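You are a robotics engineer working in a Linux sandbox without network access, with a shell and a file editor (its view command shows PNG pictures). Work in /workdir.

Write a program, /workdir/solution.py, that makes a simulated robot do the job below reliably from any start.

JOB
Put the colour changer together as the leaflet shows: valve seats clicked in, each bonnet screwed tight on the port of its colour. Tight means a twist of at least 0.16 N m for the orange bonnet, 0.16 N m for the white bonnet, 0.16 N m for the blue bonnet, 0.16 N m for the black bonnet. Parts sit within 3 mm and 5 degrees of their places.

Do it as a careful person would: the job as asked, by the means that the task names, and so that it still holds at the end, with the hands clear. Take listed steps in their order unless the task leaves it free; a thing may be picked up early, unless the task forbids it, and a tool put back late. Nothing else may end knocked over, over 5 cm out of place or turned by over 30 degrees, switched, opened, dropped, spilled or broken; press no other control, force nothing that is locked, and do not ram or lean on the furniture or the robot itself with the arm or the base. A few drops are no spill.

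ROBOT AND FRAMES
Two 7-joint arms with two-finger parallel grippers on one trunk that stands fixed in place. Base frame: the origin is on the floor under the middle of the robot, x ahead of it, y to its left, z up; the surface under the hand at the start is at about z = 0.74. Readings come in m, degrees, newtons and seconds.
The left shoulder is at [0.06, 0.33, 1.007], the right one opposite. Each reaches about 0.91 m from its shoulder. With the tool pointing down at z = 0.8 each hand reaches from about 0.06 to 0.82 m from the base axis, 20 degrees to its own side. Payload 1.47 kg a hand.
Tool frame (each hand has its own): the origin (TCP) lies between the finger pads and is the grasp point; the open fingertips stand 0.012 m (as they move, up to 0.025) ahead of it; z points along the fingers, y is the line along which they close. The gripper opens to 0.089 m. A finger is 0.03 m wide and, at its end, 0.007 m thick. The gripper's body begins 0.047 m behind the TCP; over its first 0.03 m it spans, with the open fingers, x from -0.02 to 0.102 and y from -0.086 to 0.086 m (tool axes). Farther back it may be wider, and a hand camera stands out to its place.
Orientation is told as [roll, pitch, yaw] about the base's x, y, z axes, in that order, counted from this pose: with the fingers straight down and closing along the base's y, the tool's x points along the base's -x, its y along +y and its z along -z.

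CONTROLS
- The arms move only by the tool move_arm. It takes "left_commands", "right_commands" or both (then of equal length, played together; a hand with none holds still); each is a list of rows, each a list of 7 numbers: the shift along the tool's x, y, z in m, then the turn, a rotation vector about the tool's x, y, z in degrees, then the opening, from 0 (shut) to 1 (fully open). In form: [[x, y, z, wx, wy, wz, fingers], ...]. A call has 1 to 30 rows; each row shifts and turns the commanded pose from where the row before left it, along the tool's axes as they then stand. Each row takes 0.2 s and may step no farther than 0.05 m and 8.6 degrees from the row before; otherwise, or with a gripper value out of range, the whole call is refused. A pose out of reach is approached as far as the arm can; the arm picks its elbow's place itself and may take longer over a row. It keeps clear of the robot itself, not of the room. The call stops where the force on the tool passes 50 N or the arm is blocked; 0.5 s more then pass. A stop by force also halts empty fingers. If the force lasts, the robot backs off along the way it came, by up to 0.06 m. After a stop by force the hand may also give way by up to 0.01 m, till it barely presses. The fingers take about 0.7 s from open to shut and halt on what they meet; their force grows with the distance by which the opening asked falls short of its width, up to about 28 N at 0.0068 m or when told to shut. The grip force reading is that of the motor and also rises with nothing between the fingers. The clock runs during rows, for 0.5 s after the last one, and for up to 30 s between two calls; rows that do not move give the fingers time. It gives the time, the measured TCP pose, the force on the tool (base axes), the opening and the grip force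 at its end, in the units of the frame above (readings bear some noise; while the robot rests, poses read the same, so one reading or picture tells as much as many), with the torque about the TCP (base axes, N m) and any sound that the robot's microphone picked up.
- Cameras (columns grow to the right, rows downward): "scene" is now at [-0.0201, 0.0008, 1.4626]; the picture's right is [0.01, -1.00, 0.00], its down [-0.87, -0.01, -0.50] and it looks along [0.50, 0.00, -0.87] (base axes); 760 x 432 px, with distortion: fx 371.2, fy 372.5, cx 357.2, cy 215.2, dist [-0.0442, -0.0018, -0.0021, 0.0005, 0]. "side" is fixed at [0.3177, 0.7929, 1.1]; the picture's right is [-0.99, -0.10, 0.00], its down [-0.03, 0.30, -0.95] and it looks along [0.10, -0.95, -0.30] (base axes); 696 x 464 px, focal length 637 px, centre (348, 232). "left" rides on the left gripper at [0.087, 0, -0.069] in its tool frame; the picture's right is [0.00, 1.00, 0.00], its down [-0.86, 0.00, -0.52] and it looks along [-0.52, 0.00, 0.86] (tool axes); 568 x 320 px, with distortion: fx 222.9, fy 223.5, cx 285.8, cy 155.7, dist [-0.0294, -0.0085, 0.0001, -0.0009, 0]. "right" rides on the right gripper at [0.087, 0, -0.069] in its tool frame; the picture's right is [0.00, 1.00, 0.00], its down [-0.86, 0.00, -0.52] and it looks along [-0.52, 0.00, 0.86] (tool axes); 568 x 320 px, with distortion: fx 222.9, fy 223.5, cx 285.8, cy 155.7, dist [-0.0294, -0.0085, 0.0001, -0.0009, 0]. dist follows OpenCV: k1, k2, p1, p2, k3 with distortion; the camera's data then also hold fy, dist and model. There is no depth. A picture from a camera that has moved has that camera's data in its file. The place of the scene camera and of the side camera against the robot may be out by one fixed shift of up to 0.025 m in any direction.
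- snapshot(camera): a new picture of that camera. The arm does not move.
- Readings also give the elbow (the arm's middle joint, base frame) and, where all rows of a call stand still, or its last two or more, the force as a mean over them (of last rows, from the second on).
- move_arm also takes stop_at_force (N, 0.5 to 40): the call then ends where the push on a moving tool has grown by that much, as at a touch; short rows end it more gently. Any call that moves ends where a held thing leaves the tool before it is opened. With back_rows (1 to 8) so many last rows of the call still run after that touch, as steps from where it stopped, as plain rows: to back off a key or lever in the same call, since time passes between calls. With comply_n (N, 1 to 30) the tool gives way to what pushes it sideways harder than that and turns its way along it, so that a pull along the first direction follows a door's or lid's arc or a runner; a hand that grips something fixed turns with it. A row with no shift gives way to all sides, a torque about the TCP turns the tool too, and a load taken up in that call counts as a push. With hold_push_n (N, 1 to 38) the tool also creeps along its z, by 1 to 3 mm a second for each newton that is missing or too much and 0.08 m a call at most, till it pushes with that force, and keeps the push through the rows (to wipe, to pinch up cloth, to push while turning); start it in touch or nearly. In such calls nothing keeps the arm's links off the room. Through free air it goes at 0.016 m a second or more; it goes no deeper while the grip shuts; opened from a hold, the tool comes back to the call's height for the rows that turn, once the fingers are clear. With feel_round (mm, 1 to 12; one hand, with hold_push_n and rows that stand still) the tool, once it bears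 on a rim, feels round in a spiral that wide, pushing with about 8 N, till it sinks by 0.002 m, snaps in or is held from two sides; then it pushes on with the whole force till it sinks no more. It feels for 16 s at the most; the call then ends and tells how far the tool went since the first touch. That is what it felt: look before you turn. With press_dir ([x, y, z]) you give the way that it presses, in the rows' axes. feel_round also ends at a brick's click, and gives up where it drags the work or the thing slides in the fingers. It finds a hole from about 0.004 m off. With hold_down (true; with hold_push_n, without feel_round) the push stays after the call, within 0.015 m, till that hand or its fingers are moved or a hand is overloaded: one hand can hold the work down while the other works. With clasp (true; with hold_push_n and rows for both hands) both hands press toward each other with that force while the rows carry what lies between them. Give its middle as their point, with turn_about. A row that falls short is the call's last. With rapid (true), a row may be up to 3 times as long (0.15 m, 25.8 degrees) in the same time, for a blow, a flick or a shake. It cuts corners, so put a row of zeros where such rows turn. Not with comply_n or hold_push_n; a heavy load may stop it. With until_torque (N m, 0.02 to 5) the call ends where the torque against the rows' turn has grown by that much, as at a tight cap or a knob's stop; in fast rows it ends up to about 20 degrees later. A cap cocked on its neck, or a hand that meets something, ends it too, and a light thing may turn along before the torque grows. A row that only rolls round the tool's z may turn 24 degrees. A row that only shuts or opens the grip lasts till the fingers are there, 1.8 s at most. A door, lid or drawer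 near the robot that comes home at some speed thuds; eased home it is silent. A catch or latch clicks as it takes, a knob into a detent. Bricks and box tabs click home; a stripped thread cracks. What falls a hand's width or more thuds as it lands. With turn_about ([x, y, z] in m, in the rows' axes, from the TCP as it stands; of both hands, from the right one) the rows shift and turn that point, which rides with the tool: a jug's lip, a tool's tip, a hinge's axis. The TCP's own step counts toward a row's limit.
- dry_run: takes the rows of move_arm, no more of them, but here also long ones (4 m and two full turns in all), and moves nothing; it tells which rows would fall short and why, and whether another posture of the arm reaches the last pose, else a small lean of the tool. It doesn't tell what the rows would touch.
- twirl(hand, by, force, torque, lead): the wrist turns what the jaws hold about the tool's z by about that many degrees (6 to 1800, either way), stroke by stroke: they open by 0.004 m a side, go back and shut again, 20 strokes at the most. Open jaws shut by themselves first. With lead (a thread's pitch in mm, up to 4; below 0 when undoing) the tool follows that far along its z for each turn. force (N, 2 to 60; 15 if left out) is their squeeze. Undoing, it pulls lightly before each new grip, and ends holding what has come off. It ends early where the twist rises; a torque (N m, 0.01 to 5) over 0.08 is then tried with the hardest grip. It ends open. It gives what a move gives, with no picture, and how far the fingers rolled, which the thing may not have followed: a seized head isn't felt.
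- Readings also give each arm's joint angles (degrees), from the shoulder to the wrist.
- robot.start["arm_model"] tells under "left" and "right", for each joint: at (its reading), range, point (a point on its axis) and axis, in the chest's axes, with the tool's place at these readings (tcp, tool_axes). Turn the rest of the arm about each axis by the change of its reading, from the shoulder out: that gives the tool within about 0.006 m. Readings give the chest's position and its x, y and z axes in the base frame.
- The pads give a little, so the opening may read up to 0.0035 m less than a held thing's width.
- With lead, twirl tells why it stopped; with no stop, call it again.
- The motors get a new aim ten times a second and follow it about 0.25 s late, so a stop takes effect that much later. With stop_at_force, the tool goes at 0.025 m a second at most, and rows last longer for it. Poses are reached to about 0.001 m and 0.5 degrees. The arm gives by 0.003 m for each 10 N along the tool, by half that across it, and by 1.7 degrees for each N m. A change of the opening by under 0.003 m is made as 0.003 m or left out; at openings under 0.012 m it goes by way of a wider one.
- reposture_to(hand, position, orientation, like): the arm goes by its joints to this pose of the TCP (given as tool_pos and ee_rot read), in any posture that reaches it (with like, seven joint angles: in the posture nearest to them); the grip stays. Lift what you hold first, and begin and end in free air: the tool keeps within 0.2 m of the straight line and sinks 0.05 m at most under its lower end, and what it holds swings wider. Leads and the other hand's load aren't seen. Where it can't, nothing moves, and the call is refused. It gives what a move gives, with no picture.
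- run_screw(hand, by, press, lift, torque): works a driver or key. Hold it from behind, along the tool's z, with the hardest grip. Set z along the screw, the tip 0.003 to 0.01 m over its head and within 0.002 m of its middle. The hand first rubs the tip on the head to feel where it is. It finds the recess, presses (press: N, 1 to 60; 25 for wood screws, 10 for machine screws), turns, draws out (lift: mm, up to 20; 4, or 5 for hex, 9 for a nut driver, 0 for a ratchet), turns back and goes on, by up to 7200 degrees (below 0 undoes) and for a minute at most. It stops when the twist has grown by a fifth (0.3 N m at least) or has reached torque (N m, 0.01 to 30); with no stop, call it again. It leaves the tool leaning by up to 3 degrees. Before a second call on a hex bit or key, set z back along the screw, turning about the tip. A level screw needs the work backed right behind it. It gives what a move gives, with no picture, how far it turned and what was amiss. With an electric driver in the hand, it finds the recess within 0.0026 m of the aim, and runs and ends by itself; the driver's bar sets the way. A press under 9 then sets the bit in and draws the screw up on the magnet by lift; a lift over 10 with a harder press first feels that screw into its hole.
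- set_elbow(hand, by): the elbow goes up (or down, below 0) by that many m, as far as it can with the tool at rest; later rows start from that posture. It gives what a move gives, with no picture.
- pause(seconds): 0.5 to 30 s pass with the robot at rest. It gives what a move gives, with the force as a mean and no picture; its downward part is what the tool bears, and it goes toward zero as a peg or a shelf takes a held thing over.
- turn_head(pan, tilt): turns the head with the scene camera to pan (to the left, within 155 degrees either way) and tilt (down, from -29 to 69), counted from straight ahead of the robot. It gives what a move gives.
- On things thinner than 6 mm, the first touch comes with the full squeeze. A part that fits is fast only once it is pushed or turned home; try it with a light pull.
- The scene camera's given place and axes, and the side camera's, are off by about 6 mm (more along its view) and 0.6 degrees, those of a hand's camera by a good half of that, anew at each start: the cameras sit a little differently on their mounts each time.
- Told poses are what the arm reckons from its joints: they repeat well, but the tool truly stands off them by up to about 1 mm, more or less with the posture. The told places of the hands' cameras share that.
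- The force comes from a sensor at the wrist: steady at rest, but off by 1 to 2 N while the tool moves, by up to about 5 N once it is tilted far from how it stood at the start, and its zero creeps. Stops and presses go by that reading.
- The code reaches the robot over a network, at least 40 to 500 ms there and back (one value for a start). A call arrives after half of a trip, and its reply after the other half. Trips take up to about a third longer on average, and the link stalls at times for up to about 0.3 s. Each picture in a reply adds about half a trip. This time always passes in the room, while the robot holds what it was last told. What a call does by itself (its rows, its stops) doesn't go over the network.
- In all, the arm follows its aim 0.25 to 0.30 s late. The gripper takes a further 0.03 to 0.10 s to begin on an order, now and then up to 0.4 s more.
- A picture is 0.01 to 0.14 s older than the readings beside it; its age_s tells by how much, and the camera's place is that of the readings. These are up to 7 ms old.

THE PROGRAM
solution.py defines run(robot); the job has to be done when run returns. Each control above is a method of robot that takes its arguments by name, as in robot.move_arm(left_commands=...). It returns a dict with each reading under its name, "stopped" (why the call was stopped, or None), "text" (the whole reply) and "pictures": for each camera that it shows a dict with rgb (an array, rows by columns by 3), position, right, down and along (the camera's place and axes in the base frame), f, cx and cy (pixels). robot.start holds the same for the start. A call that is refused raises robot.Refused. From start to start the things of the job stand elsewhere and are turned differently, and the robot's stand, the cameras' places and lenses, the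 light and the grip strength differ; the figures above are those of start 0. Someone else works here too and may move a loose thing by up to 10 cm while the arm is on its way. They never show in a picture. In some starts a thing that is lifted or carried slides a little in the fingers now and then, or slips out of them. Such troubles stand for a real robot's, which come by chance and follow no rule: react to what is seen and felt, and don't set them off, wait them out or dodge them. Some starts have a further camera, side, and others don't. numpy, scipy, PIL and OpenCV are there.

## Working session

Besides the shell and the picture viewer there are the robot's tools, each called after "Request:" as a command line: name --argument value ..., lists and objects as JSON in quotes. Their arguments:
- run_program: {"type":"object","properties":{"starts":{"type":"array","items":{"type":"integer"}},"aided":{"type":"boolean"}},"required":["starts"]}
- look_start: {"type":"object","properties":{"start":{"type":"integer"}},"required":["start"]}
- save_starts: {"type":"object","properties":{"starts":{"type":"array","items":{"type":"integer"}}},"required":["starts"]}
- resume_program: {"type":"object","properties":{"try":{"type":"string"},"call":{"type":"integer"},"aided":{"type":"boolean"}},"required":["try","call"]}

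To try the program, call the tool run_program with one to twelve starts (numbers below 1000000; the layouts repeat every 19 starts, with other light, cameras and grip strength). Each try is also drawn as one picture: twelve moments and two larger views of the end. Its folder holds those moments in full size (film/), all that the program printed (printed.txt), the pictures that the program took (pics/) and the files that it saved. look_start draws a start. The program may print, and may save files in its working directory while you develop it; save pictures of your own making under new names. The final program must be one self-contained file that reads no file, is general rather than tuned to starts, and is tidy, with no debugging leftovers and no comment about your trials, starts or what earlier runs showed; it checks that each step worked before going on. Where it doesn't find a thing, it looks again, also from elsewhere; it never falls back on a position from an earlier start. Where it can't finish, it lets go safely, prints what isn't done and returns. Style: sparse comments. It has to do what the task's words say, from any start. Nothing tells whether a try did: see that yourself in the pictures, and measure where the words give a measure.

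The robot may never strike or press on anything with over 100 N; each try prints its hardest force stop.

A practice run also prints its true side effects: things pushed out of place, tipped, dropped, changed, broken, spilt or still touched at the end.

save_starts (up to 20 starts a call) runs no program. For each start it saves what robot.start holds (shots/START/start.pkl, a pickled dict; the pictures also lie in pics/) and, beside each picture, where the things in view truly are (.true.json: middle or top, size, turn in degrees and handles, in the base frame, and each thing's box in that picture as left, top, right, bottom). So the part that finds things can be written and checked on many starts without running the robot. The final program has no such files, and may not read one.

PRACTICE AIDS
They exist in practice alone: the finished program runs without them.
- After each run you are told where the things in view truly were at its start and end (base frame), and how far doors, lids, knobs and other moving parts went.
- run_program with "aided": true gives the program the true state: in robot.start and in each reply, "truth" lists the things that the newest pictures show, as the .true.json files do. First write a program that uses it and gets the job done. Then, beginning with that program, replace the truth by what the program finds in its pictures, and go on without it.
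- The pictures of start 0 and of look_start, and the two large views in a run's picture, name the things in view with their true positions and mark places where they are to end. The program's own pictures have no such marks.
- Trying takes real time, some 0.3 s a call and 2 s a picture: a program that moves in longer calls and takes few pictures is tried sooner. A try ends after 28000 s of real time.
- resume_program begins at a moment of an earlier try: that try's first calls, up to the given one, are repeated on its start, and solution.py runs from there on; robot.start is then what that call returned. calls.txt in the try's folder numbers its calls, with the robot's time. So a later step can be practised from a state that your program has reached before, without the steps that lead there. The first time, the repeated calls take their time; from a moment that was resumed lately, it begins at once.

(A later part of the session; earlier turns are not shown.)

```bash
cd /workdir; wc -l src/*.py; cat build.sh mk.sh ed.py
```

```text
  133 src/10_base.py
  382 src/20_vision.py
  136 src/30_scene.py
  227 src/40_arm.py
  273 src/50_world.py
  261 src/60_plan.py
  163 src/70_job.py
  365 src/80_steps.py
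 1940 total
#!/bin/bash
cd /workdir; cat src/*.py > ${1:-full.py}
#!/bin/bash
cd /workdir; ./build.sh; (cat full.py; sed "s/^#OPT/$1/" logw.py) > solution.py; python3 -m pyflakes full.py 2>/dev/null; python3 -c "import solution"
B,V,SC,A,W,P,J,S=['/workdir/src/'+x for x in ('10_base.py','20_vision.py','30_scene.py','40_arm.py','50_world.py','60_plan.py','70_job.py','80_steps.py')]
def sub(p,a,b,n=1):
    s=open(p).read(); assert a in s,(p,a); open(p,'w').write(s.replace(a,b) if n==0 else s.replace(a,b,n))
def between(p,a,b,new):
    s=open(p).read(); i=s.index(a); j=s.index(b,i) if b else len(s); open(p,'w').write(s[:i]+new+s[j:])
```

```bash
cd /workdir; cat src/00*.py src/10_base.py src/20_vision.py
```

```text
"""Assembles the colour changer: seats, needles, springs, strainer, bonnets."""
import copy
import functools
import itertools
import re
from dataclasses import dataclass, replace

import cv2
import numpy as np
from scipy.spatial.transform import Rotation

MM = 0.001
UP = np.array([0.0, 0.0, 1.0])
TABLE = 0.74
BLOCK_TOP = TABLE + 48 * MM
NECK_TOP = TABLE + 60 * MM
STAND_TOP = TABLE + 10 * MM
PORTS = {"orange": 93 * MM, "white": 31 * MM, "blue": -31 * MM, "black": -93 * MM}
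LEAFLET_LEAN = np.radians(28)

ANY, HOLE, WHITE, BLACK, STEEL, ORANGE, BLUE, YELLOW, BENCH, SHADED_WHITE, COILS = range(11)
PAINT = {"orange": ORANGE, "white": WHITE, "blue": BLUE, "black": BLACK}


@dataclass(frozen=True, eq=False)
class Kind:
    """A part that is round about its axis. Lengths in mm from its middle, upward as fitted."""
    name: str
    tubes: tuple        # (bottom, top, radius, bore radius, colour)
    colour: int
    girth: float        # the radius that the fingers meet
    hold: tuple         # (bottom, top) of the stretch that the pads take
    bite: float         # how far the fingertips reach down that stretch
    home: float         # height of its middle over the table when fitted
    lying: tuple        # (height of its middle, slope of its axis in degrees) at rest
    count: int = 1

    @property
    def radius(self):
        return self.girth * MM

    @property
    def half(self):
        return max(t[1] for t in self.tubes) * MM


SEAT = Kind("valve seat",
            ((0, 12, 11.5, 2.3, WHITE), (-5.5, 0, 8.8, 2.3, WHITE), (-7.4, -5.5, 8.8, 2.3, BLACK),
             (-12, -7.4, 8.8, 2.3, WHITE)),
            WHITE, 11.5, (0, 12), 8, 60, ((11.5, 0), (10, 11)), 3)
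NEEDLE = Kind("piston needle",
              ((-20, 2, 1.6, 0, STEEL), (2, 5.7, 11.3, 0, YELLOW), (5.7, 7.4, 11.3, 0, BLACK),
               (7.4, 11, 11.3, 0, YELLOW), (11, 20, 3.4, 0, STEEL)),
              YELLOW, 11.5, (2, 11), 7.5, 70, ((11.3, -2), (9.5, 25), (16, -45)), 3)
SPRING = Kind("valve spring", ((-10, 10, 6.7, 0, COILS),), COILS, 7.5, (-10, 10), 9, 91.5, ((7.5, 0),), 3)
STRAINER = Kind("paint strainer",
                ((-26, -14.2, 8.6, 0, YELLOW), (-14.2, 20, 8.5, 0, STEEL), (20, 26, 8.6, 0, YELLOW)),
                YELLOW, 8.8, (-26, 26), 14, 74, ((8.8, 0),))
BONNETS = {name: Kind(name + " bonnet",
                      ((-29.5, 8, 17, 14, paint), (8, 25, 17.6, 14, paint), (25, 26, 17.5, 0, HOLE),
                       (25.01, 29.5, 17.6, 0, paint)),
                      paint, 17.5, (8, 29.5), 18, 77.5, ((17.5, 0),))
           for name, paint in PAINT.items()}
KINDS = (*BONNETS.values(), STRAINER, NEEDLE, SEAT, SPRING)


@dataclass(eq=False)
class Part:
    kind: Kind
    centre: np.ndarray
    axis: np.ndarray
    score: float = 0.0
    sunk_to: float = 0.0    # the height below which it is hidden in a post or a port
    doubtful: bool = False  # the way it rests has yet to be seen from close by

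    @property
    def tilt(self):
        return np.degrees(np.arccos(np.clip(self.axis[2], -1, 1)))

    @property
    def merit(self):
        """Its score, less an allowance for resting in an unusual way."""
        if self.kind in BONNETS.values() or self.tilt < 5:
            return self.score + 0.12 * (self.sunk_to > 0)
        return self.score - (0.06 if self.tilt < 110 else 0.12)

    def at(self, height_mm):
        return self.centre + self.axis * height_mm * MM


def unit(v):
    return v / (np.linalg.norm(v, axis=-1, keepdims=True) + 1e-12)


def ramp(x, zero, one):
    return np.clip((x - zero) / (one - zero), 0, 1)


def heading(degrees, slope=0.0):
    a, b = np.radians(degrees), np.radians(slope)
    return np.array([np.cos(a) * np.cos(b), np.sin(a) * np.cos(b), np.sin(b)])


def spin(vector):
    return cv2.Rodrigues(np.asarray(vector, float))[0]


def frame(z, toward_x):
    """Axes as columns, with this z and with x as near as can be to toward_x."""
    x = toward_x - z * (toward_x @ z)
    if x @ x < 1e-10:
        x = np.cross(z, [0.3, 0.8, 0.52])
    x = unit(x)
    return np.column_stack([x, np.cross(z, x), z])


def angle_between(a, b):
    return np.degrees(np.arccos(np.clip((np.trace(a.T @ b) - 1) / 2, -1, 1)))


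def solve(residuals, spread, start=None, rounds=4):
    """Robust least squares on pixel residuals; spread is each unknown's prior width about zero."""
    spread = np.asarray(spread, float)
    x = np.zeros(len(spread)) if start is None else start / spread
    step = np.minimum(1e-4 / spread, 1)
    for _ in range(rounds):
        r, w = residuals(x * spread)
        J = np.array([(residuals((x + h * e) * spread)[0] - r) / h
                      for h, e in zip(step, np.eye(len(x)))]).T
        scale = max(0.4, 1.5 * np.median(np.abs(r[w > 0.1]))) if (w > 0.1).any() else 1
        w = w / (1 + (r / scale) ** 2) ** 2
        x = x - np.linalg.solve(J.T @ (J * w[:, None]) + np.eye(len(x)), J.T @ (w * r) + x)
    return x * spread


# ---------------------------------------------------------------- pictures

@dataclass
class Outline:
    """Points on visible edges, the way across each edge, and the colours behind and ahead."""
    points: np.ndarray
    across: np.ndarray
    inner: np.ndarray
    outer: np.ndarray

    def moved(self, rotation, shift):
        return Outline(self.points @ rotation.T + shift, self.across @ rotation.T, self.inner, self.outer)

    def only(self, keep):
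        return Outline(self.points[keep], self.across[keep], self.inner[keep], self.outer[keep])


def joined(outlines):
    return Outline(*(np.concatenate([getattr(o, name) for o in outlines])
                     for name in ("points", "across", "inner", "outer")))


def circle(count):
    a = (np.arange(count) + 0.5) * 2 * np.pi / count
    return np.column_stack([np.cos(a), np.sin(a), 0 * a])


def straight_edge(a, b, count, inner, outer=ANY):
    """A level edge from a to b, with the inner colour on its left."""
    points = a + (b - a) * ((np.arange(count) + 0.5) / count)[:, None]
    return Outline(points, np.tile(unit(np.cross(b - a, UP)), (count, 1)),
                   np.full(count, inner), np.full(count, outer))


def first_hit(kind, origins, way):
    """Colour, depth and surface normal where parallel rays meet a part, in its own frame and in mm."""
    depth, colour, normal = np.full(len(origins), np.inf), np.full(len(origins), ANY), 0 * origins
    a, b = way[:2] @ way[:2], origins[:, :2] @ way[:2]
    for low, high, radius, bore, paint in kind.tubes:
        hits = []
        for r, sign, seen in ((radius, -1, paint), (bore, 1, HOLE)):
            disc = b * b - a * ((origins[:, :2] ** 2).sum(1) - r * r)
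            t = (-b + sign * np.sqrt(np.abs(disc))) / a
            at = origins + t[:, None] * way
            hits.append((t, (disc > 0) & (at[:, 2] >= low) & (at[:, 2] <= high) & (r > 0), seen, unit(at * [1, 1, 0])))
        for z, sign in ((low, -1), (high, 1)):
            t = (z - origins[:, 2]) / way[2]
            r = np.linalg.norm(origins[:, :2] + t[:, None] * way[:2], axis=1)
            hits.append((t, (r >= bore) & (r <= radius), paint, 0 * origins + sign * UP))
        for t, ok, seen, facing in hits:
            ok = ok & (t < depth)
            depth[ok], colour[ok], normal[ok] = t[ok], seen, facing[ok]
    return colour, depth, normal


@functools.lru_cache(maxsize=None)
def template(kind, view_angle, gap):
    """A part's edges and creases, seen at view_angle from its axis, and the normals either side."""
    way = heading(0, 90 - view_angle)
    pitch = max(1.2 * gap, kind.radius / MM / 7)
    points, along = [], []
    for low, high, radius, bore, _ in kind.tubes:
        for r, z in itertools.product((radius, bore) if bore else (radius,), (low, high)):
            ring = circle(max(6, int(2 * np.pi * r / pitch)))
            points.append(ring * r + UP * z)
            along.append(np.cross(UP, ring))
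        count = int(round((high - low) * way[0] / pitch))
        for side in (-radius, radius) if count else ():
            z = low + (high - low) * (np.arange(count) + 0.5) / count
            points.append(np.column_stack([0 * z, 0 * z + side, z]))
            along.append(np.tile(UP, (count, 1)))
    points, across = np.concatenate(points), np.cross(way, np.concatenate(along))
    length = np.linalg.norm(across, axis=1)
    across = unit(across)
    (a, _, na), (b, _, nb), (near_a, da, near_na), (near_b, db, near_nb) = (
        first_hit(kind, points + s * across, way) for s in (-gap, gap, -0.01, 0.01))
    crease = (a == b) & (np.abs(na - nb)[:, 2] > 0.5) & (np.abs(near_na - near_nb)[:, 2] > 0.5)
    keep = (((a != b) & (near_a != near_b) | crease) & (np.maximum(a, b) > HOLE)
            & (np.minimum(da, db) > -2.5) & (length > 0.15))
    swap = a < b
    across[swap] *= -1
    normals = np.where(swap[:, None], [nb, na], [na, nb])
    flat = points - np.outer(points @ way, way)
    chosen = []
    for i in np.flatnonzero(keep):
        if all(np.linalg.norm(flat[chosen] - flat[i], axis=1) + 2 * pitch * (across[chosen] @ across[i] < 0)
               > 0.7 * pitch):
            chosen.append(i)
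    return Outline(points * MM, across, np.maximum(a, b), np.minimum(a, b)).only(chosen), normals[:, chosen]


def bench_colour(rgb):
    """The median of the greenish grey pixels, or None where there are too few."""
    v = cv2.blur(rgb, (5, 5))[::3, ::3].reshape(-1, 3).astype(float) + 1
    green = np.log(v[:, 1]) - 0.5 * np.log(v[:, 0] * v[:, 2])
    v = v[(green > 0.05) & (green < 0.22) & (v[:, 1] > 60) & (np.abs(np.log(v[:, 0] / v[:, 2]) + 0.1) < 0.25)]
    return np.median(v, 0) if len(v) > 500 else None


def colour_gates(shade):
    """How well each pixel suits each colour; shade is the log of its ratio to the bench."""
    light = shade[..., 1]
    red, blue = shade[..., 0] - light, shade[..., 2] - light
    grey = ramp(np.hypot(red - 0.15, blue - 0.05), 0.42, 0.26)
    bench = ramp(np.hypot(red, blue), 0.13, 0.06) * ramp(light, -0.8, -0.5) * ramp(light, 0.4, 0.25)
    gates = {ANY: 1 + 0 * light, HOLE: 1 + 0 * light, BENCH: bench,
             WHITE: grey * ramp(light, -0.45, -0.1) * ramp(red + 0.3 * np.maximum(light, 0), 0.04, 0.11),
             SHADED_WHITE: grey * ramp(light, -1.1, -0.7) * (1 - 0.4 * bench),
             BLACK: ramp(np.hypot(red - 0.1, blue - 0.1), 0.55, 0.35) * ramp(light, -0.2, -0.55) * (1 - 0.7 * bench),
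             COILS: ramp(np.hypot(red - 0.1, blue - 0.1), 0.55, 0.35) * ramp(light, 0.1, -0.3) * (1 - 0.8 * bench),
             STEEL: grey * ramp(red + blue, 0.05, 0.16),
             ORANGE: ramp(red, 0.35, 0.55) * ramp(blue, -0.7, -0.45),
             BLUE: ramp(blue - red, 0.35, 0.7) * ramp(shade[..., 2], -1.5, -0.9),
             YELLOW: ramp(blue, -0.25, -0.55) * ramp(red, 0.1, 0.22) * ramp(red + 0.6 * blue, 0.45, 0.2)}
    return np.concatenate([gates[c] for c in sorted(gates)]).astype(np.float32)


def lookup(image, uv):
    flat = uv.reshape(-1, uv.shape[-2], 2).astype(np.float32)
    out = cv2.remap(image, flat, None, cv2.INTER_LINEAR, borderMode=cv2.BORDER_CONSTANT)
    return out.reshape(uv.shape[:-1] + image.shape[2:])


class View:
    """One picture with its camera."""

    def __init__(self, picture, bench):
        self.rgb = picture["rgb"]
        self.bench = bench
        self.height, self.width = self.rgb.shape[:2]
        self.focal = np.array([picture["f"], picture.get("fy", picture["f"])])
        self.middle = np.array([picture["cx"], picture["cy"]])
        self.dist = np.array(picture.get("dist", np.zeros(5)), float)
        u, _, vt = np.linalg.svd(np.column_stack([picture["right"], picture["down"], picture["along"]]))
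        self.told = np.array(picture["position"], float), u @ vt
        self.mount(np.zeros(6))
        self.clear = np.zeros((self.height, self.width), np.float32)
        self.clear[1:-1, 1:-1] = 1
        self.layers, self.dulled = {}, None
        self.shadowed = False   # under the gripper, colours and shading tell nothing

    def suited_to(self, kind):
        """For the spring, the picture with finely striped patches made evenly dark."""
        if kind is not SPRING:
            return self
        if self.dulled is None:
            self.dulled = copy.copy(self)
            low, high = (cv2.morphologyEx(self.rgb, way, cv2.getStructuringElement(cv2.MORPH_ELLIPSE, (5, 5))) + 1.0
                         for way in (cv2.MORPH_OPEN, cv2.MORPH_CLOSE))
            stripes = cv2.blur(np.log(high / low).mean(-1), (3, 3))
            self.dulled.rgb = low * (1 - 0.6 * ramp(stripes, 0.12, 0.4))[..., None]
            self.dulled.layers, self.dulled.dulled = {}, self.dulled
        return self.dulled

    def mount(self, error):
        """Sets the camera's shift and turn from its told place, in its own axes."""
        place, axes = self.told
        self.place, self.axes = place + axes @ error[:3], axes @ spin(error[3:])

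    def pixels(self, points):
        q = (points - self.place) @ self.axes
        depth = np.maximum(q[..., 2], 0.005)
        x, y = q[..., 0] / depth, q[..., 1] / depth
        r = np.minimum(x * x + y * y, 3.2)
        k1, k2, p1, p2, k3 = self.dist
        g = 1 + r * (k1 + r * (k2 + r * k3))
        return np.stack([x * g + np.clip(2 * p1 * x * y + p2 * (r + 2 * x * x), -0.1, 0.1),
                         y * g + np.clip(p1 * (r + 2 * y * y) + 2 * p2 * x * y, -0.1, 0.1)],
                        -1) * self.focal + self.middle

    def on_level(self, uv, z):
        flat = cv2.undistortPoints(((uv - self.middle) / self.focal).reshape(-1, 1, 2), np.eye(3), self.dist)
        ray = np.column_stack([flat[:, 0], np.ones(len(flat))]).reshape(uv.shape[:-1] + (3,)) @ self.axes.T
        return self.place + ray * ((z - self.place[2]) / np.minimum(ray[..., 2], -0.05))[..., None]

    def pixel_size(self, point):
        return np.sqrt(max((point - self.place) @ self.axes[:, 2], 0.02)
                       * np.linalg.norm(point - self.place)) / self.focal[0]

    def cover(self, mask, points, value):
        hull = cv2.convexHull(np.clip(self.pixels(points), -5000, 5000).round().astype(np.int32))
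        cv2.fillConvexPoly(mask, hull, value)

    def layer(self, gap):
        """Shade and colour gates, smoothed to suit samples gap pixels either side of an edge."""
        if gap not in self.layers:
            smooth = cv2.GaussianBlur(self.rgb.astype(np.float32), (0, 0), 0.5 * gap)
            shade = np.log((smooth + 6) / (self.bench + 6)).astype(np.float32)
            self.layers[gap] = shade, colour_gates(shade)
        return self.layers[gap]

    def gate(self, colour, gap):
        return self.layer(gap)[1][colour * self.height:(colour + 1) * self.height]

    def project(self, outline):
        uv = self.pixels(outline.points)
        tangent = np.cross(outline.across, outline.points - self.place)
        level = np.abs(outline.across[:, 2]) < 1e-9
        tangent[level] = np.cross(outline.across[level], UP)
        step = self.pixels(outline.points + 0.2 * MM * unit(tangent)) - uv
        normal = unit(step[:, ::-1] * [1, -1])
        side = ((self.pixels(outline.points + 0.2 * MM * outline.across) - uv) * normal).sum(1)
        return uv, normal * np.where(side < 0, -1, 1)[:, None]

    def evidence(self, outline, uv, normal, gap):
        """For each edge sample: how well the colours suit, the contrast, and whether it is in sight."""
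        shade, gates = self.layer(gap)
        a, b = uv - gap * normal, uv + gap * normal
        seen = lookup(self.clear, a) * lookup(self.clear, b)
        change = lookup(shade, a) - lookup(shade, b)
        light = change.mean(-1)
        tint = np.hypot(change[..., 0] - change[..., 1], change[..., 2] - change[..., 1])
        contrast = np.where(outline.outer == HOLE, np.maximum(light, 0),
                            np.where(np.isin(outline.inner, (BLACK, COILS)), np.maximum(-light, 0),
                                     np.hypot(light, 1.3 * tint)))
        rows = np.array([0.0, self.height])
        inner, outer = outline.inner[:, None] * rows, outline.outer[:, None] * rows
        suits = lookup(gates, a + inner) * np.where(outline.outer == ANY, 1 - 0.5 * lookup(gates, b + inner),
                                                    0.4 + 0.6 * lookup(gates, b + outer))
        return suits * seen, contrast, seen

    def match(self, outline, gap=1.3, shifts=np.zeros((1, 2)), hidden=0.25):
        """How well the picture shows an outline, from 0 to 1, at each shift in pixels."""
        uv, normal = self.project(outline)
        suits, contrast, seen = self.evidence(outline, uv + shifts[:, None], normal, gap)
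        good = suits * contrast / (contrast + 0.15)
        return (good.sum(-1) + hidden * 0.5 * (1 - seen).sum(-1)) / (
            seen.sum(-1) + hidden * 2 * (1 - seen).sum(-1) + 1e-6)

    def edges(self, outline, reach):
        """The nearby edge in the picture for each outline point: its pixel, its normal and a weight."""
        uv, normal = self.project(outline)
        offsets = np.arange(-reach - 1, reach + 1.01, 0.5)
        line = uv + offsets[:, None, None] * normal
        suits, contrast, _ = self.evidence(outline, line, normal, 1.3)
        strength = (suits + 0.02) * contrast * (1 - 0.5 * (offsets / (reach + 1)) ** 2)[:, None]
        best, index = strength.argmax(0), np.arange(len(uv))
        smooth = cv2.GaussianBlur(self.rgb.astype(np.float32), (0, 0), 0.6)
        slope = np.linalg.norm(lookup(smooth, line - 0.7 * normal) - lookup(smooth, line + 0.7 * normal), axis=-1)
        pull = slope ** 3 * np.exp(-0.5 * ((offsets[:, None] - offsets[best]) / 1.3) ** 2) + 1e-9
        offset = (pull * offsets[:, None]).sum(0) / pull.sum(0)
        weight = suits[best, index] * ramp(contrast[best, index], 0.05, 0.35) * (np.abs(offset) < reach + 0.5)
        return uv + offset[:, None] * normal, normal, weight

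    def outline_of(self, part, gap=1.3):
        way = unit(part.centre - self.place)
        view_angle = 3 * int(np.degrees(np.arccos(np.clip(way @ part.axis, -1, 1))) // 3) + 1.5
        gap_mm = 1.5 ** round(np.log(gap * self.pixel_size(part.centre) / MM) / np.log(1.5))
        outline, normals = template(part.kind, view_angle, gap_mm)
        axes = frame(part.axis, way)
        outline = outline.moved(axes, part.centre)
        if self.shadowed:
            outline.inner = outline.outer = np.full(len(outline.points), ANY)
            return outline
        # The light comes from above, so a crease shows where one of its faces looks up.
        lit_inner, lit_outer = normals @ axes[2]
        crease = outline.inner == outline.outer
        outline.across[crease & (lit_outer > lit_inner)] *= -1
        lit = np.where(crease, np.maximum(lit_inner, lit_outer), lit_inner)
        outline.inner = np.where((outline.inner == WHITE) & (lit < 0.45), SHADED_WHITE, outline.inner)
        outline.outer = np.where(crease, HOLE, np.where(outline.outer == WHITE, SHADED_WHITE, outline.outer))
        shows = ~crease | (np.abs(lit_inner - lit_outer) > 0.7) & np.isin(outline.inner, (WHITE, YELLOW))
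        return outline.only(shows & (outline.points[:, 2] > part.sunk_to))

    def on_stripe(self, part):
        """Whether a part's colour runs on to both sides of it, as on a painted line or a dark edge."""
        rings = np.array([circle(32) * max(part.kind.half, 0.014) * r + part.centre for r in (1.5, 2.1, 2.7)])
        gate = lookup(self.suited_to(part.kind).gate(part.kind.colour, 1.3), self.pixels(rings))
        ways = np.max([np.roll(gate, shift, 1) for shift in (-1, 0, 1)], 0).min(0)
        return part.kind.colour != WHITE and np.minimum(ways, np.roll(ways, 16)).max() > 0.4

    def score(self, part):
        """How well a part shows, with weight on its weakest side."""
        view, outline = self.suited_to(part.kind), self.outline_of(part)
        uv, normal = view.project(outline)
        suits, contrast, seen = (e[0] for e in view.evidence(outline, uv[None], normal, 1.3))
        good = suits * contrast / (contrast + 0.15)
        mean = (good.sum() + 0.12 * (1 - seen).sum()) / (seen.sum() + 0.5 * (1 - seen).sum() + 1e-6)
        sides = (circle(8)[:, :2] @ normal.T > 0.75) * (outline.outer == ANY)
        weakest = np.sort((sides @ good + mean) / (sides @ seen + 1))[:2].mean()
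        return float(0.6 * mean + 0.4 * min(weakest, mean))


def refine(part, views, reaches=(4, 2, 1.5), free=0.0, grip_axes=None):
    """Fits a part to the edges. Unless free, it keeps its rest on the bench or its slant between the pads."""
    if grip_axes is None:
        ways, axes = np.eye(3), frame(part.axis, UP)
        slope = 0.01 + 0.3 * free
        spread = [0.01, 0.01, (0.7 + 10 * free) * MM, slope if abs(part.axis[2]) > 0.95 else 0.3, slope]
    else:
        ways, axes = grip_axes, frame(part.axis, grip_axes[:, 1])
        spread = [2 * MM, 0.7 * MM, 2 * MM, 0.003 + 0.1 * free, 0.003]

    def posed(x):
        return Part(part.kind, part.centre + ways @ x[:3], spin(axes[:, :2] @ x[3:]) @ part.axis, 0.0, part.sunk_to)

    x = np.zeros(5)
    for reach in reaches:
        now = posed(x)
        back = spin(axes[:, :2] @ x[3:])
        sights = []
        for view in views:
            outline = view.outline_of(now)
            sights.append((view, (outline.points - now.centre) @ back, *view.suited_to(part.kind).edges(outline, reach)))

        def residuals(y):
            turned = spin(axes[:, :2] @ y[3:])
            r = [((v.pixels(p @ turned.T + part.centre + ways @ y[:3]) - uv) * n).sum(1)
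                 for v, p, uv, n, _ in sights]
            return np.concatenate(r), np.concatenate([s[4] for s in sights])

        x = solve(residuals, spread, x, 3)
    fitted = posed(x)
    fitted.score = float(np.mean([view.score(fitted) for view in views]))
    return fitted


def end_shade(part, views):
    """How much lighter a lying part's upper end is than its lower, each seen from its own side."""
    shades = []
    for sign in (1, -1):
        end = part.centre + sign * part.kind.half * part.axis
        view = max(views, key=lambda v: sign * unit(v.place - end) @ part.axis)
        if sign * unit(view.place - end) @ part.axis < 0.2:
            return 0.0
        patch = end + 6 * MM * circle(8) @ frame(part.axis, UP).T
        shades.append(np.median(lookup(view.layer(1.3)[0], view.pixels(patch))))
    return shades[0] - shades[1]


def rests(kind, floor):
    """The ways a part can rest on a level surface, as (height of its middle, axis)."""
    poses = [(floor + kind.half, axis) for axis in {NEEDLE: (), SPRING: (UP,)}.get(kind, (UP, -UP))]
    step = 15 if kind.half > 15 * MM else 30
    for height, slope in kind.lying:
        poses += [(floor + height * MM, heading(a, slope)) for a in range(0, 180 if kind is SPRING else 360, step)]
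    return poses


def search(view, kind, uv, poses, span=0.0, sunk_to=0.0, best=3):
    """The best fits of a part whose middle lies near a pixel."""
    view = view.suited_to(kind)
    size = view.pixel_size(view.on_level(uv, poses[0][0]))
    gap = 1.3 * 2 ** max(0, round(np.log2(max(kind.radius, 0.6 * kind.half) / size / 7)))
    span = max(span, kind.half if kind in (STRAINER, NEEDLE) else 0.7 * kind.radius)
    steps = np.arange(-int(span / size / gap) - 1, int(span / size / gap) + 2) * gap
    shifts = np.array(list(itertools.product(steps, steps)))
    found = []
    for z, axis in poses:
        fit = view.match(view.outline_of(Part(kind, view.on_level(uv, z), axis, 0, sunk_to), gap), gap, shifts)
        found.append((fit.max() + 0.08 * (axis[2] > 0.95), z, axis, shifts[fit.argmax()]))
    found.sort(key=lambda f: -f[0])
    chosen = []
    for fit, z, axis, shift in found:
        if fit > 0.2 and len(chosen) < best and all(axis @ p.axis < 0.75 or abs(z - p.centre[2]) > 7 * MM
                                                    for p in chosen):
            chosen.append(Part(kind, view.on_level(uv + shift, z), axis, 0, sunk_to))
    return sorted((refine(p, [view], (1.5 * gap, 2, 1.5)) for p in chosen), key=lambda p: -p.merit)


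def seeds(view, kind, allowed, count):
    """Pixels at the middle of patches of a part's colour and of about its size."""
    gate = view.suited_to(kind).gate(kind.colour, 1.3) * allowed
    rows, columns = np.mgrid[:view.height:8, :view.width:8]
    ground = view.on_level(np.stack([columns, rows], -1).astype(float), TABLE + 0.02) - view.place
    size = np.sqrt(np.maximum(ground @ view.axes[:, 2], 0.02) * np.linalg.norm(ground, axis=-1))
    radius = cv2.resize(kind.radius * view.focal[0] / size, (view.width, view.height))
    response = np.zeros_like(gate)
    for r in 2.0 * 1.5 ** np.arange(8):
        here = (radius > r / 1.23) & (radius <= r * 1.23)
        if (here & (gate > 0.3)).any():
            blob = cv2.GaussianBlur(gate, (0, 0), 0.6 * r) - cv2.GaussianBlur(gate, (0, 0), 1.5 * r)
            response[here] = blob[here]
    found = []
    response *= allowed
    while len(found) < count and response.max() > 0.1:
        row, column = np.unravel_index(response.argmax(), response.shape)
        found.append(np.array([column, row], float))
        cv2.circle(response, (int(column), int(row)), int(1.5 * radius[row, column]) + 1, 0, -1)
    return foundcat: 'src/00*.py': No such file or directory
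```

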